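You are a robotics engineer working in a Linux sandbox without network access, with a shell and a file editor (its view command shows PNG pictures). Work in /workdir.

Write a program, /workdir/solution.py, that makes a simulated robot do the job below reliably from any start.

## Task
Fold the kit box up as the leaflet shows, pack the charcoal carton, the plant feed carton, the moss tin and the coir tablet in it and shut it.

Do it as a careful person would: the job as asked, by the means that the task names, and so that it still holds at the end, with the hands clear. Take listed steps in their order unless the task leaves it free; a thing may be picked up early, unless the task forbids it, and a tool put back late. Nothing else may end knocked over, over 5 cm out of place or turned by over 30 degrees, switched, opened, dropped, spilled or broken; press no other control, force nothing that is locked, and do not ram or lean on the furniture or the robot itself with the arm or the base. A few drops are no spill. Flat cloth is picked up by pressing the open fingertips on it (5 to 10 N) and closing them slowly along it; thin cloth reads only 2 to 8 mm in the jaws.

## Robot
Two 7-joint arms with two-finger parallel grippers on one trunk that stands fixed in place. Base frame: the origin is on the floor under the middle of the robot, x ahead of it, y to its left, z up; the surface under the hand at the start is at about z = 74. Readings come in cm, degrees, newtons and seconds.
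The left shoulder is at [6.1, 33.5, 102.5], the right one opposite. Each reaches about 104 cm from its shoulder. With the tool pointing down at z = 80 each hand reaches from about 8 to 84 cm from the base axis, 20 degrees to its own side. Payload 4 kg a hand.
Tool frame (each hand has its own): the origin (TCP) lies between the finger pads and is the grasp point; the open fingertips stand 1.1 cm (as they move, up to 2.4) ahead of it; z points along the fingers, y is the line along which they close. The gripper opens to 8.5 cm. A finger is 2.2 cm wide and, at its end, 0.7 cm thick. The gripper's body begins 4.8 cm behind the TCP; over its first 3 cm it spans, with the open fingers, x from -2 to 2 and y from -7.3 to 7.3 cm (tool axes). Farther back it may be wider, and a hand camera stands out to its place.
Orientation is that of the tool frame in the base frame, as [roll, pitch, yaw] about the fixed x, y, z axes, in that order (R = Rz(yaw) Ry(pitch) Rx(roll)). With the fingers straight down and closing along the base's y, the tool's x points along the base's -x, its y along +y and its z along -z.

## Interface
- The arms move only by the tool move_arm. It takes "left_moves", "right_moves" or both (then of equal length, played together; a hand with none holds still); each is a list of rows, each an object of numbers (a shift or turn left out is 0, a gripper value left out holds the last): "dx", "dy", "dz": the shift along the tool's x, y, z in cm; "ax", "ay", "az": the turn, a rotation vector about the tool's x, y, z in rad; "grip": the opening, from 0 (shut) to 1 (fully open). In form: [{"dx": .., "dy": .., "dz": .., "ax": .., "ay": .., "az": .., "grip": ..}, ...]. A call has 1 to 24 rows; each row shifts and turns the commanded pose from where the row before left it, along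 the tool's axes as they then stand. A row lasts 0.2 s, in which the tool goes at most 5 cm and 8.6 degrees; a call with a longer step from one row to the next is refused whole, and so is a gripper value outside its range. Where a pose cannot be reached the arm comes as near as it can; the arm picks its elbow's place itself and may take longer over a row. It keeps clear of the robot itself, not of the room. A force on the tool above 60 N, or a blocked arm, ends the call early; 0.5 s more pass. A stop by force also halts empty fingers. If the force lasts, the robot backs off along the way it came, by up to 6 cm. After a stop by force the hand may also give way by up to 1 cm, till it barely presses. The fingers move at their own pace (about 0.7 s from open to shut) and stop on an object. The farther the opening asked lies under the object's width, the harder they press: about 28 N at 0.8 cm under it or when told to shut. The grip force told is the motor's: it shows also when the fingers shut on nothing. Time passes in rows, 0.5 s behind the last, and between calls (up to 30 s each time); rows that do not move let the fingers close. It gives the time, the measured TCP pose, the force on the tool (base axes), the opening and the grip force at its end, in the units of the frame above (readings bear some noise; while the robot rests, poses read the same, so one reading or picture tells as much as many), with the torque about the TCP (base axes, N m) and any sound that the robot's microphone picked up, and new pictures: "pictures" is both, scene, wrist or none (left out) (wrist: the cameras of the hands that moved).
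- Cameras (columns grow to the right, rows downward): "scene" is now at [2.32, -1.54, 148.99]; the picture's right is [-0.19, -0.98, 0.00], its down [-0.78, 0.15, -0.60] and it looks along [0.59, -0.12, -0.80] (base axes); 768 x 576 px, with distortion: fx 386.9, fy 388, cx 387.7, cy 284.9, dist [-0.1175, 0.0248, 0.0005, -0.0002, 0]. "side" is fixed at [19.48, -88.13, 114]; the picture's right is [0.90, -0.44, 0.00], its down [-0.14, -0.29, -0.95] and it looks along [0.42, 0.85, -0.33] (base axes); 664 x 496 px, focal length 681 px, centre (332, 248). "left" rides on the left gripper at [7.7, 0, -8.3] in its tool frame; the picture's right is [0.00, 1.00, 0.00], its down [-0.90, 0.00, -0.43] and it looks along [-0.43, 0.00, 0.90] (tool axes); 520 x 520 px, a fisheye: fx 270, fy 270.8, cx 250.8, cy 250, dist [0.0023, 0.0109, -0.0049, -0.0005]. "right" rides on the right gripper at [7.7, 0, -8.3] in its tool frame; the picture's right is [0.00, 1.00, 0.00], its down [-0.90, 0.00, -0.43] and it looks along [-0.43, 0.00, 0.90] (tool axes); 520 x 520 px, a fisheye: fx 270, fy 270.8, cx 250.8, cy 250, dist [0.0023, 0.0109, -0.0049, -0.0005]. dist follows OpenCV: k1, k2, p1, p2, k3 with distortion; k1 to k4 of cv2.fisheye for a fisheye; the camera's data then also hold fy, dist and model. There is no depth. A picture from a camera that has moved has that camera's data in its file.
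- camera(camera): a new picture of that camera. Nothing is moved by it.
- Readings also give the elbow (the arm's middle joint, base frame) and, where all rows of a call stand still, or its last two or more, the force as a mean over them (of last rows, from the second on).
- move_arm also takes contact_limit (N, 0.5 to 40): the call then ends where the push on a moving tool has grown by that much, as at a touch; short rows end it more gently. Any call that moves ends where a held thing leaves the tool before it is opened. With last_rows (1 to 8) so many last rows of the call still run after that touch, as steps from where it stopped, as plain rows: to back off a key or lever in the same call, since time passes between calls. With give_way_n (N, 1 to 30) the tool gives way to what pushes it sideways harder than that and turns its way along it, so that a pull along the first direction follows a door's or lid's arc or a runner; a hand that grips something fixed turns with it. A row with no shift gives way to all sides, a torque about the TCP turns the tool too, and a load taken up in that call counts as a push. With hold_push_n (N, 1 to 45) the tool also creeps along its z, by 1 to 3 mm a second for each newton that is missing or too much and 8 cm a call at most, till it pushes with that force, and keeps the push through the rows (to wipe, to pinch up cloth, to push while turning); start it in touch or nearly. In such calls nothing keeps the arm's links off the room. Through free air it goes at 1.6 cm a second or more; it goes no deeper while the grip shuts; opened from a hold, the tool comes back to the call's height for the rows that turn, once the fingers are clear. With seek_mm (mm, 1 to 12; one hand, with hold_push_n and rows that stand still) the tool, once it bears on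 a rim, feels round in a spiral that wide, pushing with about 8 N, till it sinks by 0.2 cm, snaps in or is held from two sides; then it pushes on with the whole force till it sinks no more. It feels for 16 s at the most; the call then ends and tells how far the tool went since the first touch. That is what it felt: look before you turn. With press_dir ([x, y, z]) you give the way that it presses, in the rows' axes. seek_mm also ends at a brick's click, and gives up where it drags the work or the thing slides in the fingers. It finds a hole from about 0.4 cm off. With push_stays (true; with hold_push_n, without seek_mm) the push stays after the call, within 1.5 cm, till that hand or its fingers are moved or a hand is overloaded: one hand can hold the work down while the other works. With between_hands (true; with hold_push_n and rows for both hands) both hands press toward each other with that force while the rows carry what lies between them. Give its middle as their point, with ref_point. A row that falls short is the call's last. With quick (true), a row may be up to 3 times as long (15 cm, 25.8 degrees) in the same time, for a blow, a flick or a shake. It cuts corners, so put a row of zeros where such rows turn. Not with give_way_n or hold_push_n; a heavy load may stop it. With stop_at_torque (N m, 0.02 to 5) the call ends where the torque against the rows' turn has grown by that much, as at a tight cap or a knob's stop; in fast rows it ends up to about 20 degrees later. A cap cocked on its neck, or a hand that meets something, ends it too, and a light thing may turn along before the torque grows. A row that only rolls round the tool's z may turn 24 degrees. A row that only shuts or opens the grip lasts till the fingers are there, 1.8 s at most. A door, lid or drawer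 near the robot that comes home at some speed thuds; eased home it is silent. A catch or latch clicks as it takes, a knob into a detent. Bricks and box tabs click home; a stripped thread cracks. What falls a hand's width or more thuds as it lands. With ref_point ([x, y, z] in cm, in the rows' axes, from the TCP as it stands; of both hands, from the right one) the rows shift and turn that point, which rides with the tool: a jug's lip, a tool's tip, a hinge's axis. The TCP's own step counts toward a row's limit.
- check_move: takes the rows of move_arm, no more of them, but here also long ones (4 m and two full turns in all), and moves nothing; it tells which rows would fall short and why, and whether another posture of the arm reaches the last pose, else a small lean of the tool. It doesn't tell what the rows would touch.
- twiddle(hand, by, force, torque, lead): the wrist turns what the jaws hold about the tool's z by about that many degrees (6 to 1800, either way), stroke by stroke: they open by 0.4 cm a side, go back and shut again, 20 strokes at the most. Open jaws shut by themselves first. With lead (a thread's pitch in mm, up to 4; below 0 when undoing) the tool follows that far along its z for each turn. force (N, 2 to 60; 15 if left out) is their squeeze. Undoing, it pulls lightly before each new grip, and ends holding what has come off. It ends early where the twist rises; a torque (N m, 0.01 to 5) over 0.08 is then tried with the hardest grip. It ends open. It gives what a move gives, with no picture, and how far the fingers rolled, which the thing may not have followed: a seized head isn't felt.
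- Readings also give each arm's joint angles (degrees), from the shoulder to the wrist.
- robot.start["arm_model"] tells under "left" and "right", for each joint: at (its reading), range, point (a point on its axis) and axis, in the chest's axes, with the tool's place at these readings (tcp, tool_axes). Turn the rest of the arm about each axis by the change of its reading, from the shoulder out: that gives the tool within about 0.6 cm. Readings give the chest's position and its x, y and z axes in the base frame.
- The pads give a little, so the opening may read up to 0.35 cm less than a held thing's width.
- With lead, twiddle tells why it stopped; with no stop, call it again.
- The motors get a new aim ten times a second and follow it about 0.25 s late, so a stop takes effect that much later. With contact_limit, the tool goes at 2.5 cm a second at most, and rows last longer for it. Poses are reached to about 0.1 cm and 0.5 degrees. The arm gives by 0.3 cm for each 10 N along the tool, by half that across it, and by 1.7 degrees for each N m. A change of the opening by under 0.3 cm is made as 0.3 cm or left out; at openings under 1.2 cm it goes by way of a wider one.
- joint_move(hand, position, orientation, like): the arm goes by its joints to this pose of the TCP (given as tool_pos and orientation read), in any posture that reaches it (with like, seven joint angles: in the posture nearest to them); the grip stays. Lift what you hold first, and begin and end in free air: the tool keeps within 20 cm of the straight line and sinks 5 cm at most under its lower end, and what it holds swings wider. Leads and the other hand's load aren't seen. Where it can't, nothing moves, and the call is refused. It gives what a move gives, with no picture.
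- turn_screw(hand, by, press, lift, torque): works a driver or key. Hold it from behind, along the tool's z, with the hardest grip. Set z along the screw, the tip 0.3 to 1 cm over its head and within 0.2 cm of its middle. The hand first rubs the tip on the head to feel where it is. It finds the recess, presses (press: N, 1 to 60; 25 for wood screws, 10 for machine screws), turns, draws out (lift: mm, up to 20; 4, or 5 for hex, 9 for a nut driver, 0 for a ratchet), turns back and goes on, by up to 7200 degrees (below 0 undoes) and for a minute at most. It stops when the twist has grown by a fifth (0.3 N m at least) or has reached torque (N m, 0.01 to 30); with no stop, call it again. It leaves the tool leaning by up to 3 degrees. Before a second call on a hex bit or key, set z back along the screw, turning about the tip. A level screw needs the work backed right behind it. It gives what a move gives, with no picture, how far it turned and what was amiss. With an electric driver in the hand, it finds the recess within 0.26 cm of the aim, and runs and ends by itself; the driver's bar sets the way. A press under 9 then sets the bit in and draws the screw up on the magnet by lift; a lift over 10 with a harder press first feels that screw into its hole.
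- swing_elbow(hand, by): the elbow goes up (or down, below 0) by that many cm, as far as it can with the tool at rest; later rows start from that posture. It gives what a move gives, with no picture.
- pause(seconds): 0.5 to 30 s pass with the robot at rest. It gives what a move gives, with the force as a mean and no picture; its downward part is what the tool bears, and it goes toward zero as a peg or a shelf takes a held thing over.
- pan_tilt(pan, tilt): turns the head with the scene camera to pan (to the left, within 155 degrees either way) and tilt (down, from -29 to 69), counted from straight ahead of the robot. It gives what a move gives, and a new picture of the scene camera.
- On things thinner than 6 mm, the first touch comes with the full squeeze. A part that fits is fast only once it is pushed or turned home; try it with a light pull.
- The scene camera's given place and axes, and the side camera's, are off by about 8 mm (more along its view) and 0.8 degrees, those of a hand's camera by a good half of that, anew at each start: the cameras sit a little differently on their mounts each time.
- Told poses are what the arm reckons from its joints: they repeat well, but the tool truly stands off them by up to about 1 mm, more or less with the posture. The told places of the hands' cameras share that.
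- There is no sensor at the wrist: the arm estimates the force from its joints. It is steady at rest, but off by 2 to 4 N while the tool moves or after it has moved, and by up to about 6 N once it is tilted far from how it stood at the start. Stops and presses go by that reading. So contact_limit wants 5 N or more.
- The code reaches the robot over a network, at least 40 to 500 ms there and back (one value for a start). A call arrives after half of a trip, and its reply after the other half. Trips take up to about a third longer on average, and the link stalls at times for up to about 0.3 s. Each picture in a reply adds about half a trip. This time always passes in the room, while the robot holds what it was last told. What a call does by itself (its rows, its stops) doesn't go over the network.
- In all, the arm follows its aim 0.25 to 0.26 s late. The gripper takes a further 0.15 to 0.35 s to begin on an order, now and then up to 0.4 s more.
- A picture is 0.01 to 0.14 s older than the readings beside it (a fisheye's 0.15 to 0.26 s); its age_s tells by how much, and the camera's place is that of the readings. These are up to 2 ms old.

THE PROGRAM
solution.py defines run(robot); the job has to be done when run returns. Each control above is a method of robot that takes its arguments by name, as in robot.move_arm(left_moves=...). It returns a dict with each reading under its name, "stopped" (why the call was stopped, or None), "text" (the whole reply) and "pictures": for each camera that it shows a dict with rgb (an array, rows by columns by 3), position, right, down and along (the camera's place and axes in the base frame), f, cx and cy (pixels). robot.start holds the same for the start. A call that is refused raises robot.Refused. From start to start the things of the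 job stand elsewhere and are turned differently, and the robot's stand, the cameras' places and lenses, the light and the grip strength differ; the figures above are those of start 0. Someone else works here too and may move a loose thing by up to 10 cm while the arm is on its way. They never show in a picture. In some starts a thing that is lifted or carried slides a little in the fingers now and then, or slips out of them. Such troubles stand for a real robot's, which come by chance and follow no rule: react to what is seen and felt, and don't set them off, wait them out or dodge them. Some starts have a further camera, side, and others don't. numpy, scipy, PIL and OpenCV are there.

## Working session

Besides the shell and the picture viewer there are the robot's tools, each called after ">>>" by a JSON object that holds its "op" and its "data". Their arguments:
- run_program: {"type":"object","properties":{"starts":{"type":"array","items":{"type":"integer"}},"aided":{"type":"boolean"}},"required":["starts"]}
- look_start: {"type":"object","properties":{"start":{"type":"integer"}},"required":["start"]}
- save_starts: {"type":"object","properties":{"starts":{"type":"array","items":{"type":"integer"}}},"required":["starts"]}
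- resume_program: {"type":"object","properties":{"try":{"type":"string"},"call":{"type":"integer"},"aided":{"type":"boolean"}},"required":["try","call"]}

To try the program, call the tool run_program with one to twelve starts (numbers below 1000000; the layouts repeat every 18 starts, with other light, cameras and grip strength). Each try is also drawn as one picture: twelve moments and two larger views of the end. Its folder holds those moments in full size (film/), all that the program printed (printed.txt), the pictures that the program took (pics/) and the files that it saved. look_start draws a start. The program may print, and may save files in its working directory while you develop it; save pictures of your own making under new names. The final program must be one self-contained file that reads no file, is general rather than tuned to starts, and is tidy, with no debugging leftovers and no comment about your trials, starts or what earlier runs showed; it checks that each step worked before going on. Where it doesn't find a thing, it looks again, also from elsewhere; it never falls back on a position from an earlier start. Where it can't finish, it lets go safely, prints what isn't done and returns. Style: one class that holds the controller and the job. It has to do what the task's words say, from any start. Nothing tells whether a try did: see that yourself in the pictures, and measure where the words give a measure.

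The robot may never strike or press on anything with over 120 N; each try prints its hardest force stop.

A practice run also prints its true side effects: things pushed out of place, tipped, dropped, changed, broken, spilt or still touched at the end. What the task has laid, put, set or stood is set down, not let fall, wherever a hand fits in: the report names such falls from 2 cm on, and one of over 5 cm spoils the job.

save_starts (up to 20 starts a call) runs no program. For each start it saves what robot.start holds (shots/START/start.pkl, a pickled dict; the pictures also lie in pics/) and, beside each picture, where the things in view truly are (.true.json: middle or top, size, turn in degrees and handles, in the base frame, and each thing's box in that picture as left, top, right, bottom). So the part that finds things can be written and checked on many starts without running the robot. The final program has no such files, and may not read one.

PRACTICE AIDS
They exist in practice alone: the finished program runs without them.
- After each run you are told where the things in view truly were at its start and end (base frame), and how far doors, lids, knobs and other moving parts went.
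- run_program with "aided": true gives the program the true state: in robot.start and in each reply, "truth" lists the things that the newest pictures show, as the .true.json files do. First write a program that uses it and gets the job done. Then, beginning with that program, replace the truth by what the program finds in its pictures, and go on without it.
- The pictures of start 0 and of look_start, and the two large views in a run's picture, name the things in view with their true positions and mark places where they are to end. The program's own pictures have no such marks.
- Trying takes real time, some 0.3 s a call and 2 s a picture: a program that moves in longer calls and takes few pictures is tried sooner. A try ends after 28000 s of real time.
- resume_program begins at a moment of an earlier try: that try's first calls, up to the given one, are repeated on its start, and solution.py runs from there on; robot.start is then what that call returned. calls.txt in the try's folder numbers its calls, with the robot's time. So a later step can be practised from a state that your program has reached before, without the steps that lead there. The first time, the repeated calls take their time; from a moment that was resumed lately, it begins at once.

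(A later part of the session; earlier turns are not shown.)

View /workdir/tmp/v.png

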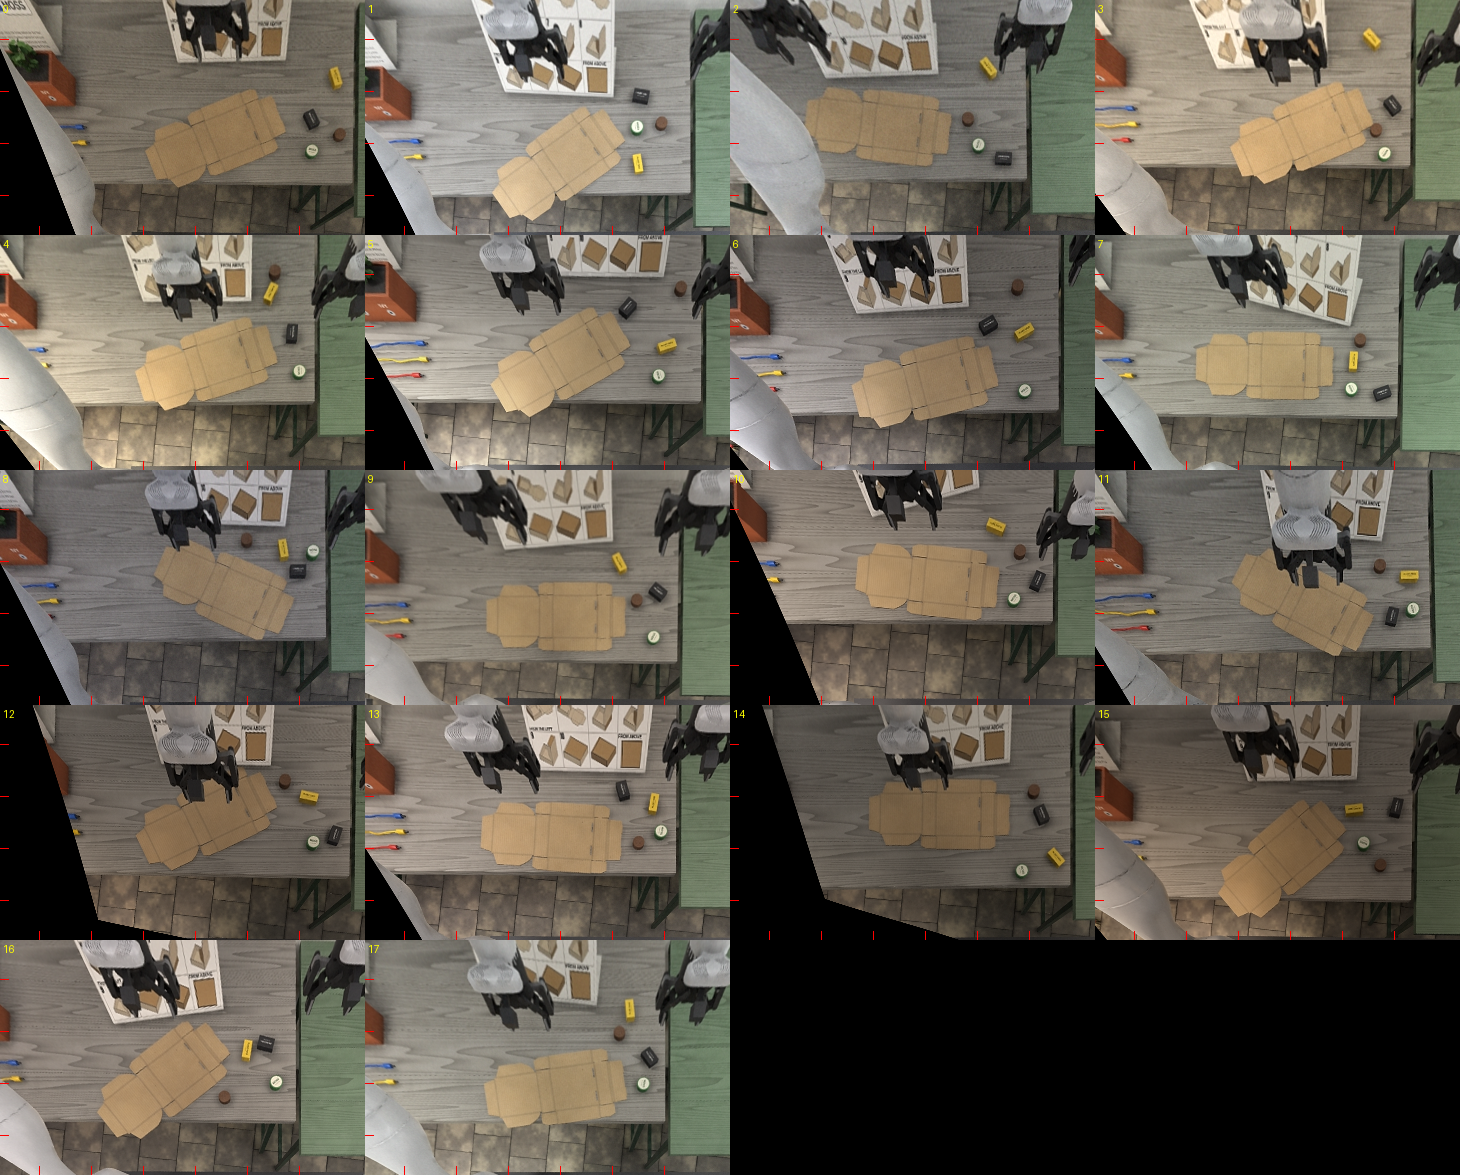

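```bash
cd /workdir && ls && cat base.py
```

```text
base.py
cam.py
e1.py
e2.py
e3.py
e4.py
lg
lg2
mk.sh
pics
runs
shots
solution.py
start0
steps.py
steps_ctx3.py
tmp
import numpy as np
from scipy.spatial.transform import Rotation as Rot
LOG=open('log.txt','w')
def say(*a): print(*a,file=LOG,flush=True)
UP=np.array([0,0,1.])
def unit(v):
    v=np.asarray(v,float); return v/np.linalg.norm(v)
def tip_ahead(w):
    return 1.1+np.sqrt(5.75**2-(3.7-(8.54-w)/2)**2)-4.4
def frame(x,z=(0,0,-1)):
    z=unit(z); x=np.asarray(x,float); x=unit(x-z*(x@z))
    return np.column_stack([x,np.cross(z,x),z])
def rot(axis,deg):
    return Rot.from_rotvec(unit(axis)*np.radians(deg)).as_matrix()
def split(R,h):
    z=R[:,2]; ax=np.cross(-UP,z); n=np.linalg.norm(ax)
    t=ax/n*np.arctan2(n,-z[2]) if n>1e-9 else np.zeros(3)
    x=Rot.from_rotvec(-t).apply(R[:,0]); lo=140 if h=='left' else -135
    return np.array([*np.degrees(t[:2]),(np.degrees(np.arctan2(x[1],x[0]))-lo)%360+lo])
def join(v):
    return Rot.from_rotvec(np.radians([v[0],v[1],0])).as_matrix()@rot(UP,v[2])@np.diag([1.,-1,-1])
class Dev:
    def __init__(s,robot):
        s.robot=robot; s.r=robot.start; s.cmd={}; s.grip={}; s.T={}
        for h in ('left','right'):
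            s.sync(h); s.grip[h]=min(1,s.r[h+'_grip_width']/8.5)
        s.note()
    def note(s):
        for t in s.r.get('truth') or []: s.T[t['name']]=t
    def meas(s,h):
        return np.array(s.r[h+'_tool_pos']),Rot.from_euler('xyz',s.r[h+'_orientation'],degrees=True).as_matrix()
    def sync(s,h): s.cmd[h]=s.meas(h)
    def setbox(s):
        T=s.T; b=T['kit box']; a=np.radians(b['yaw']); s.o=np.array(b['centre'][:2]+[74.0]); s.B=rot(UP,b['yaw'])
    def W(s,p): return s.o+s.B@np.asarray(p,float)
    def L(s,p): return s.B.T@(np.asarray(p,float)-s.o)
    def at(s,p,R,w=0,pt=(0,0,0)):
        R=s.B@R
        return s.W(p)-R@(np.array([0,0,tip_ahead(w)])+pt),R
    def low(s,p,R,w=0):
        h=abs(R[2,0])*1.1+abs(R[2,1])*(w/2+0.7)
        return s.at(np.array(p,float)+[0,0,h],R,w)
    def move(s,left=None,right=None,gl=None,gr=None,step=4.5,turn=8,tag='',pictures='none',**kw):
        way={h:(w if isinstance(w,list) else [w]) for h,w in (('left',left),('right',right)) if w is not None}
        for h,g in (('left',gl),('right',gr)):
            if g is not None:
                s.grip[h]=min(1,g/8.5); way.setdefault(h,[s.cmd[h]])
        n=max(len(w) for w in way.values())
        rows={h:[] for h in way}
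        for i in range(n):
            goal={h:w[min(i,len(w)-1)] for h,w in way.items()}
            A={h:split(s.cmd[h][1],h) for h in way}; Z={h:split(goal[h][1],h) for h in way}
            k=int(max(max(np.linalg.norm(goal[h][0]-s.cmd[h][0])/step,np.linalg.norm(Z[h]-A[h])/turn) for h in way))+1
            for h in way:
                p,R=s.cmd[h]; d=(goal[h][0]-p)/k
                for j in range(k):
                    Q=join(A[h]+(Z[h]-A[h])*(j+1)/k); a=Rot.from_matrix(R.T@Q).as_rotvec()
                    e=R.T@d; rows[h].append(dict(dx=e[0],dy=e[1],dz=e[2],ax=a[0],ay=a[1],az=a[2],grip=s.grip[h])); R=Q
                s.cmd[h]=goal[h]
        N=len(rows[h])
        for i in range(0,N,24):
            s.r=s.robot.move_arm(**{h+'_moves':rows[h][i:i+24] for h in way},pictures=pictures if i+24>=N else 'none',**kw)
            if s.r['stopped'] or 'out of reach' in s.r['text']: break
        s.note(); s.log(tag,way,pictures!='none')
        if 'out of reach' in s.r['text']:
            say(s.r['left_joint angles'],s.r['right_joint angles']); raise RuntimeError('reach')
        if s.r['stopped']:
            for h in way: s.sync(h)
        return s.r['stopped']
    def log(s,tag,hands,ang=False):
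        r=s.r; t=f"{r['time']:.0f}s {tag}:"
        for h in ('left','right'):
            p,R=s.meas(h); w=r[h+'_grip_width']; f=s.B.T@np.array(r[h+'_ft_force'])
            if h in hands:
                e=np.linalg.norm(p-s.cmd[h][0]); ea=np.degrees(Rot.from_matrix(R.T@s.cmd[h][1]).magnitude())
                t+=f" {h[0].upper()} {np.round(s.L(p+R[:,2]*tip_ahead(w)),2).tolist()} w{w:.1f} e{e:.2f}/{ea:.0f}"
            t+=f" F{h[0]}{np.round(f).astype(int).tolist()}"
        if r['stopped']: t+=' STOP '+str(r['stopped'])[:400]
        for l in r['text'].split('\n'):
            k=l.split(':')[0]
            if k not in s.robot.start['text'] and 'joints allow' not in k and 'mean force' not in k and 'still pressing' not in k and l!=r['stopped']: t+=' | '+l[:200]
        say(t)
        if ang: s.angles()
    def angles(s):
        tr=s.r.get('truth') or []
        short=lambda n:''.join(w[0] for w in n.split()[2:]).upper() if n!='kit box lid' else 'LID'
        say('      ',' '.join(f"{short(t['name'])}={t['now']:.0f}" for t in sorted(tr,key=lambda t:t['name']) if 'now' in t),*[f"box {np.round(s.L(t['centre']),1).tolist()} y{t['yaw']} t{t['tilt']}" for t in tr if t['name']=='kit box'])
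    def hold(s,h,n=30,rows=6):
        p,R=s.cmd[h]; a=np.array([6.1,33.5 if h=='left' else -33.5,0])-p; a[2]=0
        s.move(**{h:[s.cmd[h]]*rows},hold_push_n=n,push_stays=True,press_dir=(R.T@unit(0.35*unit(a)-UP)).tolist(),tag='hold')
        s.sync(h)
    def go(s,h,way,w=None,**kw):
        if w is not None: kw['g'+h[0]]=w
        return s.move(**{h:way},**kw)
    def tip(s,h):
        p,R=s.meas(h); return s.L(p+R[:,2]*tip_ahead(s.r[h+'_grip_width']))
    def F(s,h): return s.B.T@np.array(s.r[h+'_ft_force'])
    def pad(s,R,w,side):
        return np.array([0,np.sign(R[:,1]@side)*w/2,0])
    def point(s,h,pt):
        p,R=s.meas(h); return s.L(p+R@(np.array([0,0,tip_ahead(s.r[h+'_grip_width'])])+pt))
    def edger(s,hinge,out,R0,w=5):
        hinge=np.array([*hinge,0.]); out=np.array([*out,0.])
        R=rot(np.cross(UP,out),5)@R0; pt=s.pad(R,w,out)
        f=lambda r,z: s.at(hinge+out*r+z*UP,R,w,pt)
        def m(h):
            p=s.point(h,pt)-hinge; return p@out,p[2]
        return f,m,out
    def crack(s,h,f,m,out,L,top=34,N=15):
        s.go(h,[f(L+1,8),f(L+1,1)],w=5,tag='pre'); s.sync(h)
        z=-0.25
        s.go(h,[f(L+0.7,z)]*2,tag='low')
        if m(h)[1]<-0.12:
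            z+=0.02-m(h)[1]; s.go(h,[f(L+0.7,z)]*2,tag='low')
        pre=0.8
        for k in range(3):
            s.go(h,[f(L-pre,z)]*3,step=0.6,tag='edge')
            n=s.F(h)@out
            if n>N-2: break
            pre+=min(0.6,(N-n)/13)
        s.go(h,[f((L-pre)*np.cos(a),z+(L-pre*0.7)*np.sin(a)) for a in np.radians(np.linspace(4,top+4,10))],tag='crack',pictures='scene')
        r,z=m(h)
        s.go(h,[f(r+0.5,z),f(L+1.3,z),f(L+1.3,0.3)],tag='off',pictures='scene')
    def swing(s,h,f,m,L,a0):
        z0=L*np.sin(np.radians(a0))
        way=[f(L*np.cos(a)-0.4,0.3+max(0,L*np.sin(a)-z0-0.2)) for a in np.radians(np.arange(a0,61,7.5))]
        s.go(h,way+[f(1,L-1.55),f(0,L-1.35)],tag='swing')
    def over(s,h,f,m,a0,a1,rho=3.7,wait=0):
        def arc(a):
            a=np.radians(a); return rho*np.cos(a)+0.135*np.sin(a),0.14+rho*np.sin(a)-0.135*np.cos(a)
        s.go(h,[f(*arc(a)) for a in np.linspace(a0,a1,int((a1-a0)/10)+2)],tag='over')
        c=a1
        for k in range(4):
            r,z=m(h); now=np.degrees(np.arctan2(z-0.14,r))%360+np.degrees(0.135/rho)
            if now>a1-1.5: break
            c+=min(12,1.5*(a1-now)); p=np.array(arc(a1)); n=np.array([-np.sin(np.radians(a1)),np.cos(np.radians(a1))])
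            s.go(h,[f(*(p+n*np.radians(c-a1)*rho))]*2,tag=f'over {a1} {now:.0f}',pictures='scene')
        say('   finger',round(now))
        s.wait(wait)
        s.go(h,[f(*arc(a)) for a in np.linspace(a1,45,int((a1-45)/12)+2)],tag='back',pictures='scene')
    def wait(s,t):
        while t>0: s.r=s.robot.pause(seconds=min(t,30)); t-=30
    def plane(s,hinge,out,R0):
        hinge=np.array([*hinge,0.]); out=np.array([*out,0.])
        def f(r,z,tilt=5,w=5,finger=1):
            R=rot(np.cross(UP,out),tilt)@R0
            return s.at(hinge+out*r+z*UP,R,w,s.pad(R,w,out)*finger)
        return f
    def pin(s,h,u,v,lean=30,n=38):
        H=rot([1,0,0],lean if h=='right' else -lean)@frame([1,0,0])
        s.go(h,[s.low([u,v,9],H),s.low([u,v,0.4],H)],w=0,tag='pin'); s.hold(h,n)
    def unpin(s,h,to):
        p,R=s.cmd[h]; s.go(h,(p+7*UP,R),tag='unpin'); s.sync(h); s.go(h,to)
    def jaw(s,h,w,**kw): s.go(h,s.cmd[h],w=w,tag=kw.pop('tag','jaw'),**kw)
    def ear(s,h,su,sv,top=147,rho=4.3,z=3.0,wait=6):
        E=lambda a:np.array([-su*np.sin(np.radians(a)),sv*np.cos(np.radians(a)),0])
        mid=rot(UP,325 if h=='left' else 35)[:,0]; k=np.sign(mid@s.B@E(top/2))
        def f(a,z=z,w=0.6,u=8.2): return s.at(np.array([su*u,sv*8.31,z])+rho*E(a),frame(k*E(a)),w)
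        s.go(h,f(-12,7.5,5),w=5,tag='ear pre'); s.sync(h)
        s.go(h,f(-12,z,5),tag='ear down'); s.go(h,[f(0)]*4,w=0.6,tag='fork',pictures='scene')
        s.go(h,[f(a) for a in np.linspace(0,top,21)],tag='ear',pictures='scene'); s.wait(wait)
        s.go(h,[f(a) for a in np.linspace(top,85,10)],tag='ear back')
        s.go(h,[f(85,z,2)]*3+[f(85,7.5,2)],w=2,tag='ear off',pictures='scene')
    def push(s,h,way,n,dirn,**kw):
        s.go(h,way,hold_push_n=n,press_dir=(s.cmd[h][1].T@s.B@unit(dirn)).tolist(),**kw)
    def sidelift(s,h,su,sv,edge,rho,N=10,top=40):
        out=np.array([su,0,0.]); w=5; R0=frame([0,sv,0])
        def f(r,a=0,z=-0.15):
            R=rot([sv,0,0],0.35*a)@rot([0,su,0],5+a/8)@R0; b=np.radians(a)
            return s.at([su*r,sv*(8.65+rho*np.cos(b)),z+rho*np.sin(b)],R,w,s.pad(R,w,out))
        s.go(h,f(edge+1,0,8),w=w,tag='pre');s.go(h,f(edge+1,0,1),tag='pre'); s.sync(h)
        r=edge+0.7
        s.go(h,[f(r)]*2,tag='low')
        s.push(h,[f(r)]*9,N,-out,tag='edge')
        for A in (np.linspace(2,21,10),np.linspace(23,top,9)):
            s.push(h,[f(r,a) for a in A],N,-out,tag='lift',pictures='scene')
        s.go(h,[f(r,top)]*6+[f(r,top-12),f(r,top-20),f(r+3,top-20)],tag='off',pictures='scene'); s.sync(h)
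        p,R=s.cmd[h]; s.go(h,(p+6*UP,R),tag='up')
```

```bash
cd /workdir && cat steps.py && cat e4.py && cat cam.py && cat mk.sh lg
```

```text
def sides(d,top):
    P0=frame([0,1,0]); w=5
    d.move(left=d.low([8,10,20],P0),gl=w,gr=0,tag='pre');d.move(left=d.low([12,4,10],P0))
    d.pin('right',0,-4)
    for sg in (1,-1):
        f,m,out=d.edger((8.14*sg,4),(sg,0),P0)
        d.crack('left',f,m,out,5.16)
        d.swing('left',f,m,5.16,12)
        d.over('left',f,m,60,top,wait=6)
        d.go('left',f(3,9))
def swap(d,h,u,v,**kw):
    o='left' if h=='right' else 'right'
    d.go(h,d.at([0,14 if h=='left' else -14,12],frame([1,0,0])),w=0)
    d.unpin(o,d.at([0,14 if o=='left' else -14,12],frame([1,0,0])))
    d.setbox(); d.pin(h,u,v,**kw)
def ears(d,top):
    swap(d,'left',0,2)
    for su in (-1,1): d.ear('right',su,-1,top)
    swap(d,'right',0,-3,lean=25)
    for su in (1,-1): d.ear('left',su,1,top)
def front(d,rho):
    swap(d,'left',0,-0.5)
    h='right'; R0=frame([1,0,0]); L=10.8
    g=d.plane((-1,-8.65),(0,-1),R0)
    P=lambda r,a:(r*np.cos(np.radians(a)),0.14+r*np.sin(np.radians(a)))
    d.sidelift(h,-1,-1,7.8,9.4); d.setbox()
    d.go(h,[g(L+1.5,10,35)]); d.sync(h)
    d.go(h,[g(L+1.5,0.6,35),g(L-0.6,0.6,35)]+[g(*P(L-min(1.8,0.6+a/25),a),35) for a in range(10,100,10)],tag='raise',pictures='scene')
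    d.wait(2)
    d.go(h,[g(*P(L-1.8,a),35) for a in range(80,40,-15)]+[g(L+3,5,45)],tag='release',pictures='scene'); d.sync(h)
    def B(b,rho=3.3):
        e=lambda a:np.array([np.cos(np.radians(a)),np.sin(np.radians(a))])
        return np.array([0,5.26])+0.68*e(90+b/2)+rho*e(90+b)+0.135*e(b)
    d.go(h,[g(L-1,7,45,5.5,-1)]+[g(*P(5.8+rho,a),45,5.5,-1) for a in range(46,91,11)],w=5.5,tag='B up',pictures='scene')
    d.go(h,[g(*B(b,rho+(3.3-rho)*b/90),45,5.5,-1) for b in range(0,91,10)],tag='B over',pictures='scene')
    A=np.array([0.2,1.96])
    for b in (105,120,135,150,165,180):
        k=B(b)-A; w=np.linalg.norm(k)
        for _ in range(2):
            if not d.go(h,g(*A,np.degrees(np.arctan2(k[1],-k[0])),w,1),w=w,tag=f'V {b}',pictures='scene'): break
    d.go(h,[d.cmd[h]]*4,w=0,tag='squeeze',pictures='both')
    d.wait(2)
    d.go(h,[d.cmd[h]]*4,w=3,tag='open',pictures='scene')
    p,R=d.cmd[h]; d.go(h,(p+8*UP,R),tag='up',pictures='both')
def E(a): return np.array([0,np.cos(np.radians(a)),np.sin(np.radians(a))])
U=np.array([1.,0,0])
def lidpt(phi,alpha,s): return np.array([0,8.65,0.14])+5.12*E(phi)+s*E(alpha)
def turned(d,pose,pt,axis,deg):
    Q=rot(d.B@axis,deg); c=d.W(pt); return c+Q@(pose[0]-c),Q@pose[1]
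def wingpose(d,su,phi,a,w=0.2,s=11.7,rho=2.9):
    k=su*U*np.cos(np.radians(a))+E(phi+90)*np.sin(np.radians(a))
    return d.at(lidpt(phi,phi,s)+su*7.68*U+rho*k,frame(k,-E(phi)),w)
def flappose(d,phi,alpha,a,w=0.2,rho=1.6):
    return d.at(lidpt(phi,alpha,16.27)+rho*E(alpha+a),frame(U,-E(alpha+a)),w)
def lid(d,wing=100,flap=120):
    R0=frame([1,0,0]); f=lambda z,w:d.at([0,-8.31,z],R0,w)
    d.go('right',f(9,3.5),w=3.5); d.sync('right'); d.go('right',f(1.3,3.5)); d.go('right',[f(1.3,0.9)]*4,w=0,tag='pinch')
    d.unpin('left',d.at([-4,16,24],R0))
    T=22; tilt=lambda p,t: turned(d,p,[0,-8.78,0],U,t)
    d.move(left=tilt(wingpose(d,-1,0,0,5,s=20),T),gl=5,tag='L pre')
    d.go('right',[tilt(f(1.3,0.9),t) for t in np.linspace(0,T,7)],tag='tilt',pictures='both')
    d.sync('left'); d.go('left',[tilt(wingpose(d,-1,0,0,5,s=s),T) for s in (20,17,14,11.7)],tag='in')
    d.go('left',[tilt(wingpose(d,-1,0,0),T)]*4,w=0,tag='pinch wing',pictures='both')
    ts=np.linspace(T,0,9)
    d.move(left=[tilt(wingpose(d,-1,T-t,0),t) for t in ts],right=[tilt(f(1.3,0.9),t) for t in ts[:-1]]+[f(0.9,0.9)],tag='untilt',pictures='scene')
    d.go('left',[wingpose(d,-1,p,0) for p in np.linspace(T,91,15)],tag='raise',pictures='scene')
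    d.wait(3)
    d.go('left',[wingpose(d,-1,p,0) for p in np.linspace(91,54,7)],tag='lower',pictures='scene')
    for su in (-1,1):
        if su>0:
            d.go('left',[wingpose(d,su,54,0,4,s=23)],w=4); d.sync('left')
            d.go('left',[wingpose(d,su,54,0,4,s=s) for s in (18,14,11.7)],tag='in',pictures='scene')
            d.go('left',[wingpose(d,su,54,0)]*4,w=0,tag='pinch wing',pictures='scene')
        d.go('left',[wingpose(d,su,54,a) for a in np.linspace(0,wing,16)],tag='wing',pictures='scene'); d.wait(3)
        d.go('left',[wingpose(d,su,54,a) for a in np.linspace(wing,wing*0.57,7)],tag='wing back',pictures='scene')
        d.go('left',[wingpose(d,su,54,wing*0.57,2.5,s=s) for s in (11.7,11.7,11.7,15,19,24)],w=2.5,tag='wing off',pictures='scene')
    d.go('left',flappose(d,54,54,0,4,8),w=4); d.sync('left')
    d.go('left',[flappose(d,54,54,0,4,r) for r in (5,1.6)]); d.go('left',[flappose(d,54,54,0)]*4,w=0,tag='pinch flap',pictures='scene')
    d.go('right',[f(1.3,3)]*3+[f(9,3),d.at([0,-25,15],R0)],w=3,tag='R off',pictures='scene')
    P=lambda t,w=0.2,r=1.6:flappose(d,54-10*t,54-18*t,flap*t,w,r)
    d.go('left',[P(t) for t in np.linspace(0,1,17)],tag='flap',pictures='scene'); d.wait(4)
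    Q=lambda t,w=0.2,r=1.6:flappose(d,44+10*t,36+18*t,flap*(1-0.42*t),w,r)
    d.go('left',[Q(t) for t in np.linspace(0,1,8)],tag='flap back',pictures='scene')
    d.go('left',[Q(1,2.5,r) for r in (1.6,1.6,1.6,5,9)],w=2.5,tag='flap off',pictures='both')
def wing2(d,su,ph,wing):
    d.go('left',[wingpose(d,su,ph,0,5,s=23)],w=5); d.sync('left')
    d.go('left',[wingpose(d,su,ph,0,5,s=s) for s in (18,14,11.7)],tag='in')
    d.go('left',[wingpose(d,su,ph,0)]*4,w=0,tag='pinch wing')
    d.go('left',[wingpose(d,su,ph,a) for a in np.linspace(0,wing,int(wing/7))],tag='wing',pictures='scene'); d.wait(3)
    d.go('left',[wingpose(d,su,ph,a) for a in np.linspace(wing,wing*0.57,8)],tag='wing back')
    d.go('left',[wingpose(d,su,ph,wing*0.57,2.5,s=s) for s in (11.7,11.7,11.7,15,19,24)],w=2.5,tag='wing off',pictures='scene')
def flapfold(d,ph,flap):
    R0=frame([1,0,0]); f=lambda z,w:d.at([0,-8.31,z],R0,w)
    d.go('left',flappose(d,ph,ph,0,5,8),w=5); d.sync('left')
    d.go('left',[flappose(d,ph,ph,0,5,r) for r in (5,1.6)]); d.go('left',[flappose(d,ph,ph,0)]*4,w=0,tag='pinch flap')
    d.go('right',[f(1.3,3)]*3+[f(9,3),d.at([0,-25,15],R0)],w=3,tag='R off')
    P=lambda t,w=0.2,r=1.6:flappose(d,ph-5*t,ph-10*t,flap*t,w,r)
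    d.go('left',[P(t) for t in np.linspace(0,1,17)],tag='flap',pictures='scene'); d.wait(4)
    Q=lambda t,w=0.2,r=1.6:flappose(d,ph-5+5*t,ph-10+10*t,flap*(1-0.42*t),w,r)
    d.go('left',[Q(t) for t in np.linspace(0,1,8)],tag='flap back')
    d.go('left',[Q(1,2.5,r) for r in (1.6,1.6,1.6,5,9)],w=2.5,tag='flap off',pictures='both')
def shut(d,ph):
    R0=frame([1,0,0]); d.setbox()
    H=lambda lean:rot(U,lean)@R0
    d.go('right',[d.low([0,-7.8,12],H(45)),d.low([0,-7.8,5.6],H(45))],w=0,tag='R top'); d.hold('right',22)
    g=d.plane((0,8.65),(0,1),R0)
    def B(phi,rho,w=3.6,e=20):
        p=rho*E(phi)+E(phi-90)*(0.135+0.7*np.cos(np.radians(phi-e)))
        return g(p[1],p[2]+0.14,90-e,w,-1)
    d.go('left',[g(28,24,50,3.6,-1),B(ph-6,26)],w=3.6); d.sync('left')
    d.go('left',[B(ph-6,22),B(ph-5,19)]+[B(a,r) for a,r in ((40,18),(48,16),(55,13.5),(62,11),(70,8.5),(78,7.5),(86,7.3),(93,7.3))],tag='push up',pictures='scene')
    A=np.array([0.05,3.9])
    def cup(al,s,**kw):
        k=(lidpt(90,al,s)+0.135*E(al-90))[1:]-[8.65,0]-A; w=np.linalg.norm(k)
        for _ in range(2):
            if not d.go('left',g(*A,np.degrees(np.arctan2(k[1],-k[0])),w,1),w=w,tag=f'cup {al}',pictures='scene',**kw): break
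    cup(118,2.6); cup(128,4.5); cup(138,6); cup(148,7)
    d.go('right',[d.low([0,-10,6.6],H(45)),d.low([0,-13,7],H(60))],tag='R out'); d.sync('right')
    cup(160,7.3)
    def Fp(al,a):
        p=lidpt(90,al,16.27)+3.7*E(al+a)+0.135*E(al+a-90)+[0,-0.35,-0.6]
        return d.at(p,H(60))
    d.go('right',[Fp(160,a) for a in (55,70,80,90,100,108)],tag='flap in',pictures='both')
    cup(168,7.3); cup(172,7.3)
    d.go('right',[d.low([0,-12,8],H(60)),d.low([0,-9,13],H(45)),d.low([0,-5,11],H(30))],tag='R over',pictures='both'); d.sync('right')
    d.go('right',[d.low([0,-5,z],H(30)) for z in (9,8,7,6.3,5.7,5.2,4.8,4.8)],tag='press',pictures='both')
    d.wait(3)
    d.go('left',[g(2.5,6.5,30,8.3,1),g(8,14,30,8.3,1)],tag='L off',pictures='scene')
    d.go('right',d.low([0,-8,14],H(30)),tag='R off',pictures='both')
    for i in range(2): d.wait(6); d.go('right',d.cmd['right'],pictures='scene')
def crease(d,h,hinge,out,R0,a1,rho=3.4,wait=5,a0=50):
    hinge=np.array([*hinge,0.]); out=np.array([*out,0.]); pt=np.array([0,-0.7*np.sign(R0[:,1]@out),0])
    f=lambda r,z:d.at(hinge+out*r+z*UP,R0,0,pt)
    def arc(a):
        a=np.radians(a); return rho*np.cos(a)+0.135*np.sin(a),0.14+rho*np.sin(a)-0.135*np.cos(a)
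    d.go(h,[f(4.6,8)],w=0); d.sync(h)
    d.go(h,[f(4.6,2.6),f(2,3.0)]+[f(*arc(a)) for a in np.linspace(80,a1,9)],tag='crease')
    c=0
    for k in range(5):
        q=d.point(h,pt)-hinge; now=np.degrees(np.arctan2(q[2]-0.14,q@out))%360+np.degrees(0.135/rho)
        if now>a1-1.5: break
        c+=min(14,1.4*(a1-now)); p=np.array(arc(a1)); n=np.array([-np.sin(np.radians(a1)),np.cos(np.radians(a1))])
        d.go(h,[f(*(p+n*np.radians(c)*rho))]*2,tag=f'over {a1} {now:.0f}')
    d.wait(wait); d.go(h,d.cmd[h],tag=f'finger {now:.0f}',pictures='both')
    d.go(h,[f(*arc(a)) for a in np.linspace(a1,80,8)]+[f(2,8)],tag='back',pictures='scene')
def overfold(d,wing,flap):
    R0=frame([1,0,0]); H=rot(U,33)@R0
    d.go('left',d.at([0,38,22],frame([0,1,0])),w=0)
    d.go('right',[d.low([0,5,14],H),d.low([0,15,9],H)],w=0); d.sync('right')
    d.go('right',[d.low(np.array([0,8.65,0.3])+9.6*E(a),H) for a in (42,34,26,18,10,1)],step=1.5,tag='lid down',pictures='both'); d.hold('right',32)
    for su in (-1,1): crease(d,'left',(su*7.68,25),(su,0),frame([0,1,0]),wing)
    crease(d,'left',(0,30.05),(0,1),frame([-1,0,0]),flap)
    d.go('left',d.at([0,40,22],frame([-1,0,0])))
    d.go('right',[d.low(np.array([0,8.65,0.3])+9.6*E(a),H) for a in (1,8,16,24,32,40,50)]+[d.low([0,5,14],H)],step=1.5,tag='lid up',pictures='both'); d.sync('right')
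def shut2(d,ph):
    R0=frame([1,0,0]); d.setbox()
    H=lambda lean:rot(U,lean)@R0
    d.go('right',[d.low([0,-7.8,12],H(50)),d.low([0,-7.8,5.6],H(50))],w=0,tag='R top'); d.hold('right',22)
    g=d.plane((0,8.65),(0,1),R0)
    def B(phi,rho,w=3.6,e=20):
        p=rho*E(phi)+E(phi-90)*(0.135+0.7*np.cos(np.radians(phi-e)))
        return g(p[1],p[2]+0.14,90-e,w,-1)
    d.go('left',[g(28,24,50,3.6,-1),B(ph-6,26)],w=3.6); d.sync('left')
    d.go('left',[B(ph-6,22),B(ph-5,19)]+[B(a,r) for a,r in ((40,18),(48,16),(55,13.5),(62,11),(70,8.5),(78,7.5),(86,7.3),(93,7.3))],tag='push up',pictures='scene')
    A=np.array([0.05,3.7])
    def cup(al,s,**kw):
        k=(lidpt(90,al,s)+0.135*E(al-90))[1:]-[8.65,0]-A; w=np.linalg.norm(k)
        for _ in range(2):
            if not d.go('left',g(*A,np.degrees(np.arctan2(k[1],-k[0])),w,1),w=w,tag=f'cup {al}',pictures='scene',**kw): break
    cup(118,2.6); cup(128,4.5); cup(138,6); cup(148,7); cup(158,7.3); cup(166,7.3); cup(174,7.5); cup(182,7.7)
    d.go('right',[d.low([0,-10,8],H(45)),d.low([0,-5,11],H(30))],tag='R over',pictures='both'); d.sync('right')
    d.go('right',[d.low([0,-5,z],H(30)) for z in (9,8,7,6.3,5.7,5.2,4.8,4.8)],tag='press',pictures='both')
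    d.wait(3)
    d.go('left',[g(2.5,6.5,30,8.3,1),g(8,14,30,8.3,1)],tag='L off',pictures='scene')
    d.go('right',[d.low([0,-5,z],H(30)) for z in (5.4,6,6.5,7)],tag='R off',pictures='scene')
    d.go('right',d.low([0,-8,14],H(30)),tag='R off',pictures='both')
    for i in range(2): d.wait(6); d.go('right',d.cmd['right'],pictures='scene')
def lidup(d):
    H=rot(U,33)@frame([1,0,0])
    d.go('left',d.at([0,40,22],frame([1,0,0])))
    d.go('right',[d.low(np.array([0,8.65,0.3])+9.6*E(a),H) for a in (1,8,16,24,32,40,50)]+[d.low([0,5,14],H)],step=1.5,tag='lid up',pictures='both'); d.sync('right')
def shut3(d,ph):
    R0=frame([1,0,0]); d.setbox()
    H=lambda lean:rot(U,lean)@R0
    d.go('right',[d.low([0,-7.8,12],H(55)),d.low([0,-7.8,5.6],H(55))],w=0,tag='R top'); d.hold('right',15)
    g=d.plane((0,8.65),(0,1),R0)
    def B(phi,rho,w=3.6,e=20):
        p=rho*E(phi)+E(phi-90)*(0.135+0.7*np.cos(np.radians(phi-e)))
        return g(p[1],p[2]+0.14,90-e,w,-1)
    d.go('left',[g(28,24,50,3.6,-1),B(ph-6,26)],w=3.6); d.sync('left')
    d.go('left',[B(ph-6,22),B(ph-5,19)]+[B(a,r) for a,r in ((40,18),(48,16),(55,13.5),(62,11),(70,8.5),(78,7.5),(86,7.3),(93,7.3))],tag='push up')
    def C(al,s,back=0.05):
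        A=np.array([back,3.7]); k=(lidpt(90,al,s)+0.135*E(al-90))[1:]-[8.65,0]-A; w=np.linalg.norm(k)
        return g(*A,np.degrees(np.arctan2(k[1],-k[0])),w,1),w
    def cup(*a,**kw):
        p,w=C(*a)
        for _ in range(2):
            if not d.go('left',p,w=w,tag=f'cup {a}',**kw): break
    cup(118,2.6); cup(128,4.5); cup(138,6); cup(148,7); cup(160,7.3,0.3,pictures='scene')
    Q=lambda v,z:d.at([0,v-0.35,z-0.6],H(60))
    d.go('right',[d.low([0,-8.2,6.1],H(55)),Q(-10,7),Q(-12.5,7.5)],step=0.8,tag='R out',pictures='both'); d.sync('right')
    d.go('right',[Q(-12,10),Q(-9.3,10.1),Q(-8,9.6),Q(-7,9.2),Q(-5.9,8.9)],step=0.8,tag='flap in',pictures='both')
    p,w=C(169,7.3,0.2)
    d.move(left=p,right=Q(-6.7,6.9),step=0.6,tag='tuck',pictures='both')
    p,w=C(175,7.3,0.1)
    d.move(left=p,right=Q(-7,6.9),step=0.6,tag='tuck',pictures='both')
    d.go('right',[Q(-10,7.5),d.low([0,-9,11],H(45)),d.low([0,-5,10],H(30))],tag='R over',pictures='both'); d.sync('right')
    d.go('right',[d.low([0,-5,z],H(30)) for z in (9,8,7,6.3,5.7,5.2,5.0,5.0)],tag='press',pictures='both')
    d.wait(8)
    d.go('left',[g(1.5,5.5,30,8.3,1),g(8,14,30,8.3,1)],tag='L off',pictures='scene')
    d.go('right',[d.low([0,-5,z],H(30)) for z in (5.4,6,6.5,7)],tag='R off',pictures='scene')
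    d.go('right',d.low([0,-8,14],H(30)),tag='R off',pictures='both')
    for i in range(3): d.wait(8); d.go('right',d.cmd['right'],pictures='scene')
def run(robot):
    d=Dev(robot); d.setbox(); d.o[1]-=1.2; d.angles(); lidup(d); shut3(d,30)
import numpy as np, json, cv2
from PIL import Image
def load(path):
    c=json.load(open(path[:-4]+'.json')); c['rgb']=np.array(Image.open(path).convert('RGB')); return c
def project(c,P):
    P=np.asarray(P,float); d=P-np.array(c['position'])
    x=d@np.array(c['right']); y=d@np.array(c['down']); z=d@np.array(c['along'])
    m=c.get('model'); fy=c.get('fy',c['f'])
    if m=='fisheye':
        r=np.hypot(x,y)+1e-9; t=np.arctan2(r,z); k=c['dist']
        s=t*(1+k[0]*t**2+k[1]*t**4+k[2]*t**6+k[3]*t**8)/r
        u,v=x*s,y*s
    else:
        u,v=x/z,y/z
        if m=='radial':
            k1,k2,p1,p2,k3=c['dist']; r2=u*u+v*v; s=1+k1*r2+k2*r2**2+k3*r2**3
            u,v=u*s+2*p1*u*v+p2*(r2+2*u*u),v*s+p1*(r2+2*v*v)+2*p2*u*v
    return np.stack([c['f']*u+c['cx'],fy*v+c['cy']],-1)
def ray(c,uv):
    uv=np.asarray(uv,float); u=(uv[...,0]-c['cx'])/c['f']; v=(uv[...,1]-c['cy'])/c.get('fy',c['f'])
    m=c.get('model')
    if m=='fisheye':
        rd=np.hypot(u,v)+1e-12; t=rd.copy(); k=c['dist']
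        for _ in range(10): t=rd/(1+k[0]*t**2+k[1]*t**4+k[2]*t**6+k[3]*t**8)
        x,y,z=np.sin(t)*u/rd,np.sin(t)*v/rd,np.cos(t)
    else:
        x,y=u,v
        if m=='radial':
            k1,k2,p1,p2,k3=c['dist']
            for _ in range(20):
                r2=x*x+y*y; s=1+k1*r2+k2*r2**2+k3*r2**3
                x,y=(u-2*p1*x*y-p2*(r2+2*x*x))/s,(v-p1*(r2+2*y*y)-2*p2*x*y)/s
        z=np.ones_like(x)
    return x[...,None]*np.array(c['right'])+y[...,None]*np.array(c['down'])+z[...,None]*np.array(c['along'])
def onplane(c,uv,z):
    d=ray(c,uv); p=np.array(c['position']); return p+d*((z-p[2])/d[...,2])[...,None]
def ortho(c,o,ex,ey,xr,yr,s):
    xs=np.arange(xr[0],xr[1],1/s); ys=np.arange(yr[0],yr[1],1/s)
    X,Y=np.meshgrid(xs,ys); P=np.array(o)+X[...,None]*np.array(ex)+Y[...,None]*np.array(ey)
    uv=project(c,P).astype(np.float32)
    return cv2.remap(c['rgb'],uv[...,0],uv[...,1],cv2.INTER_CUBIC)
#!/bin/bash
cat base.py steps.py $1 > solution.py
#!/bin/bash
# lg [run number] [from pattern]
d=$(ls -d runs/${1}*/ | sort | tail -1); sed -E "s/ [A-Z]+=-?[01]\b//g" $d/log.txt | sed -n "/${2:-.}/,\$p" | cut -c1-${3:-170}
```

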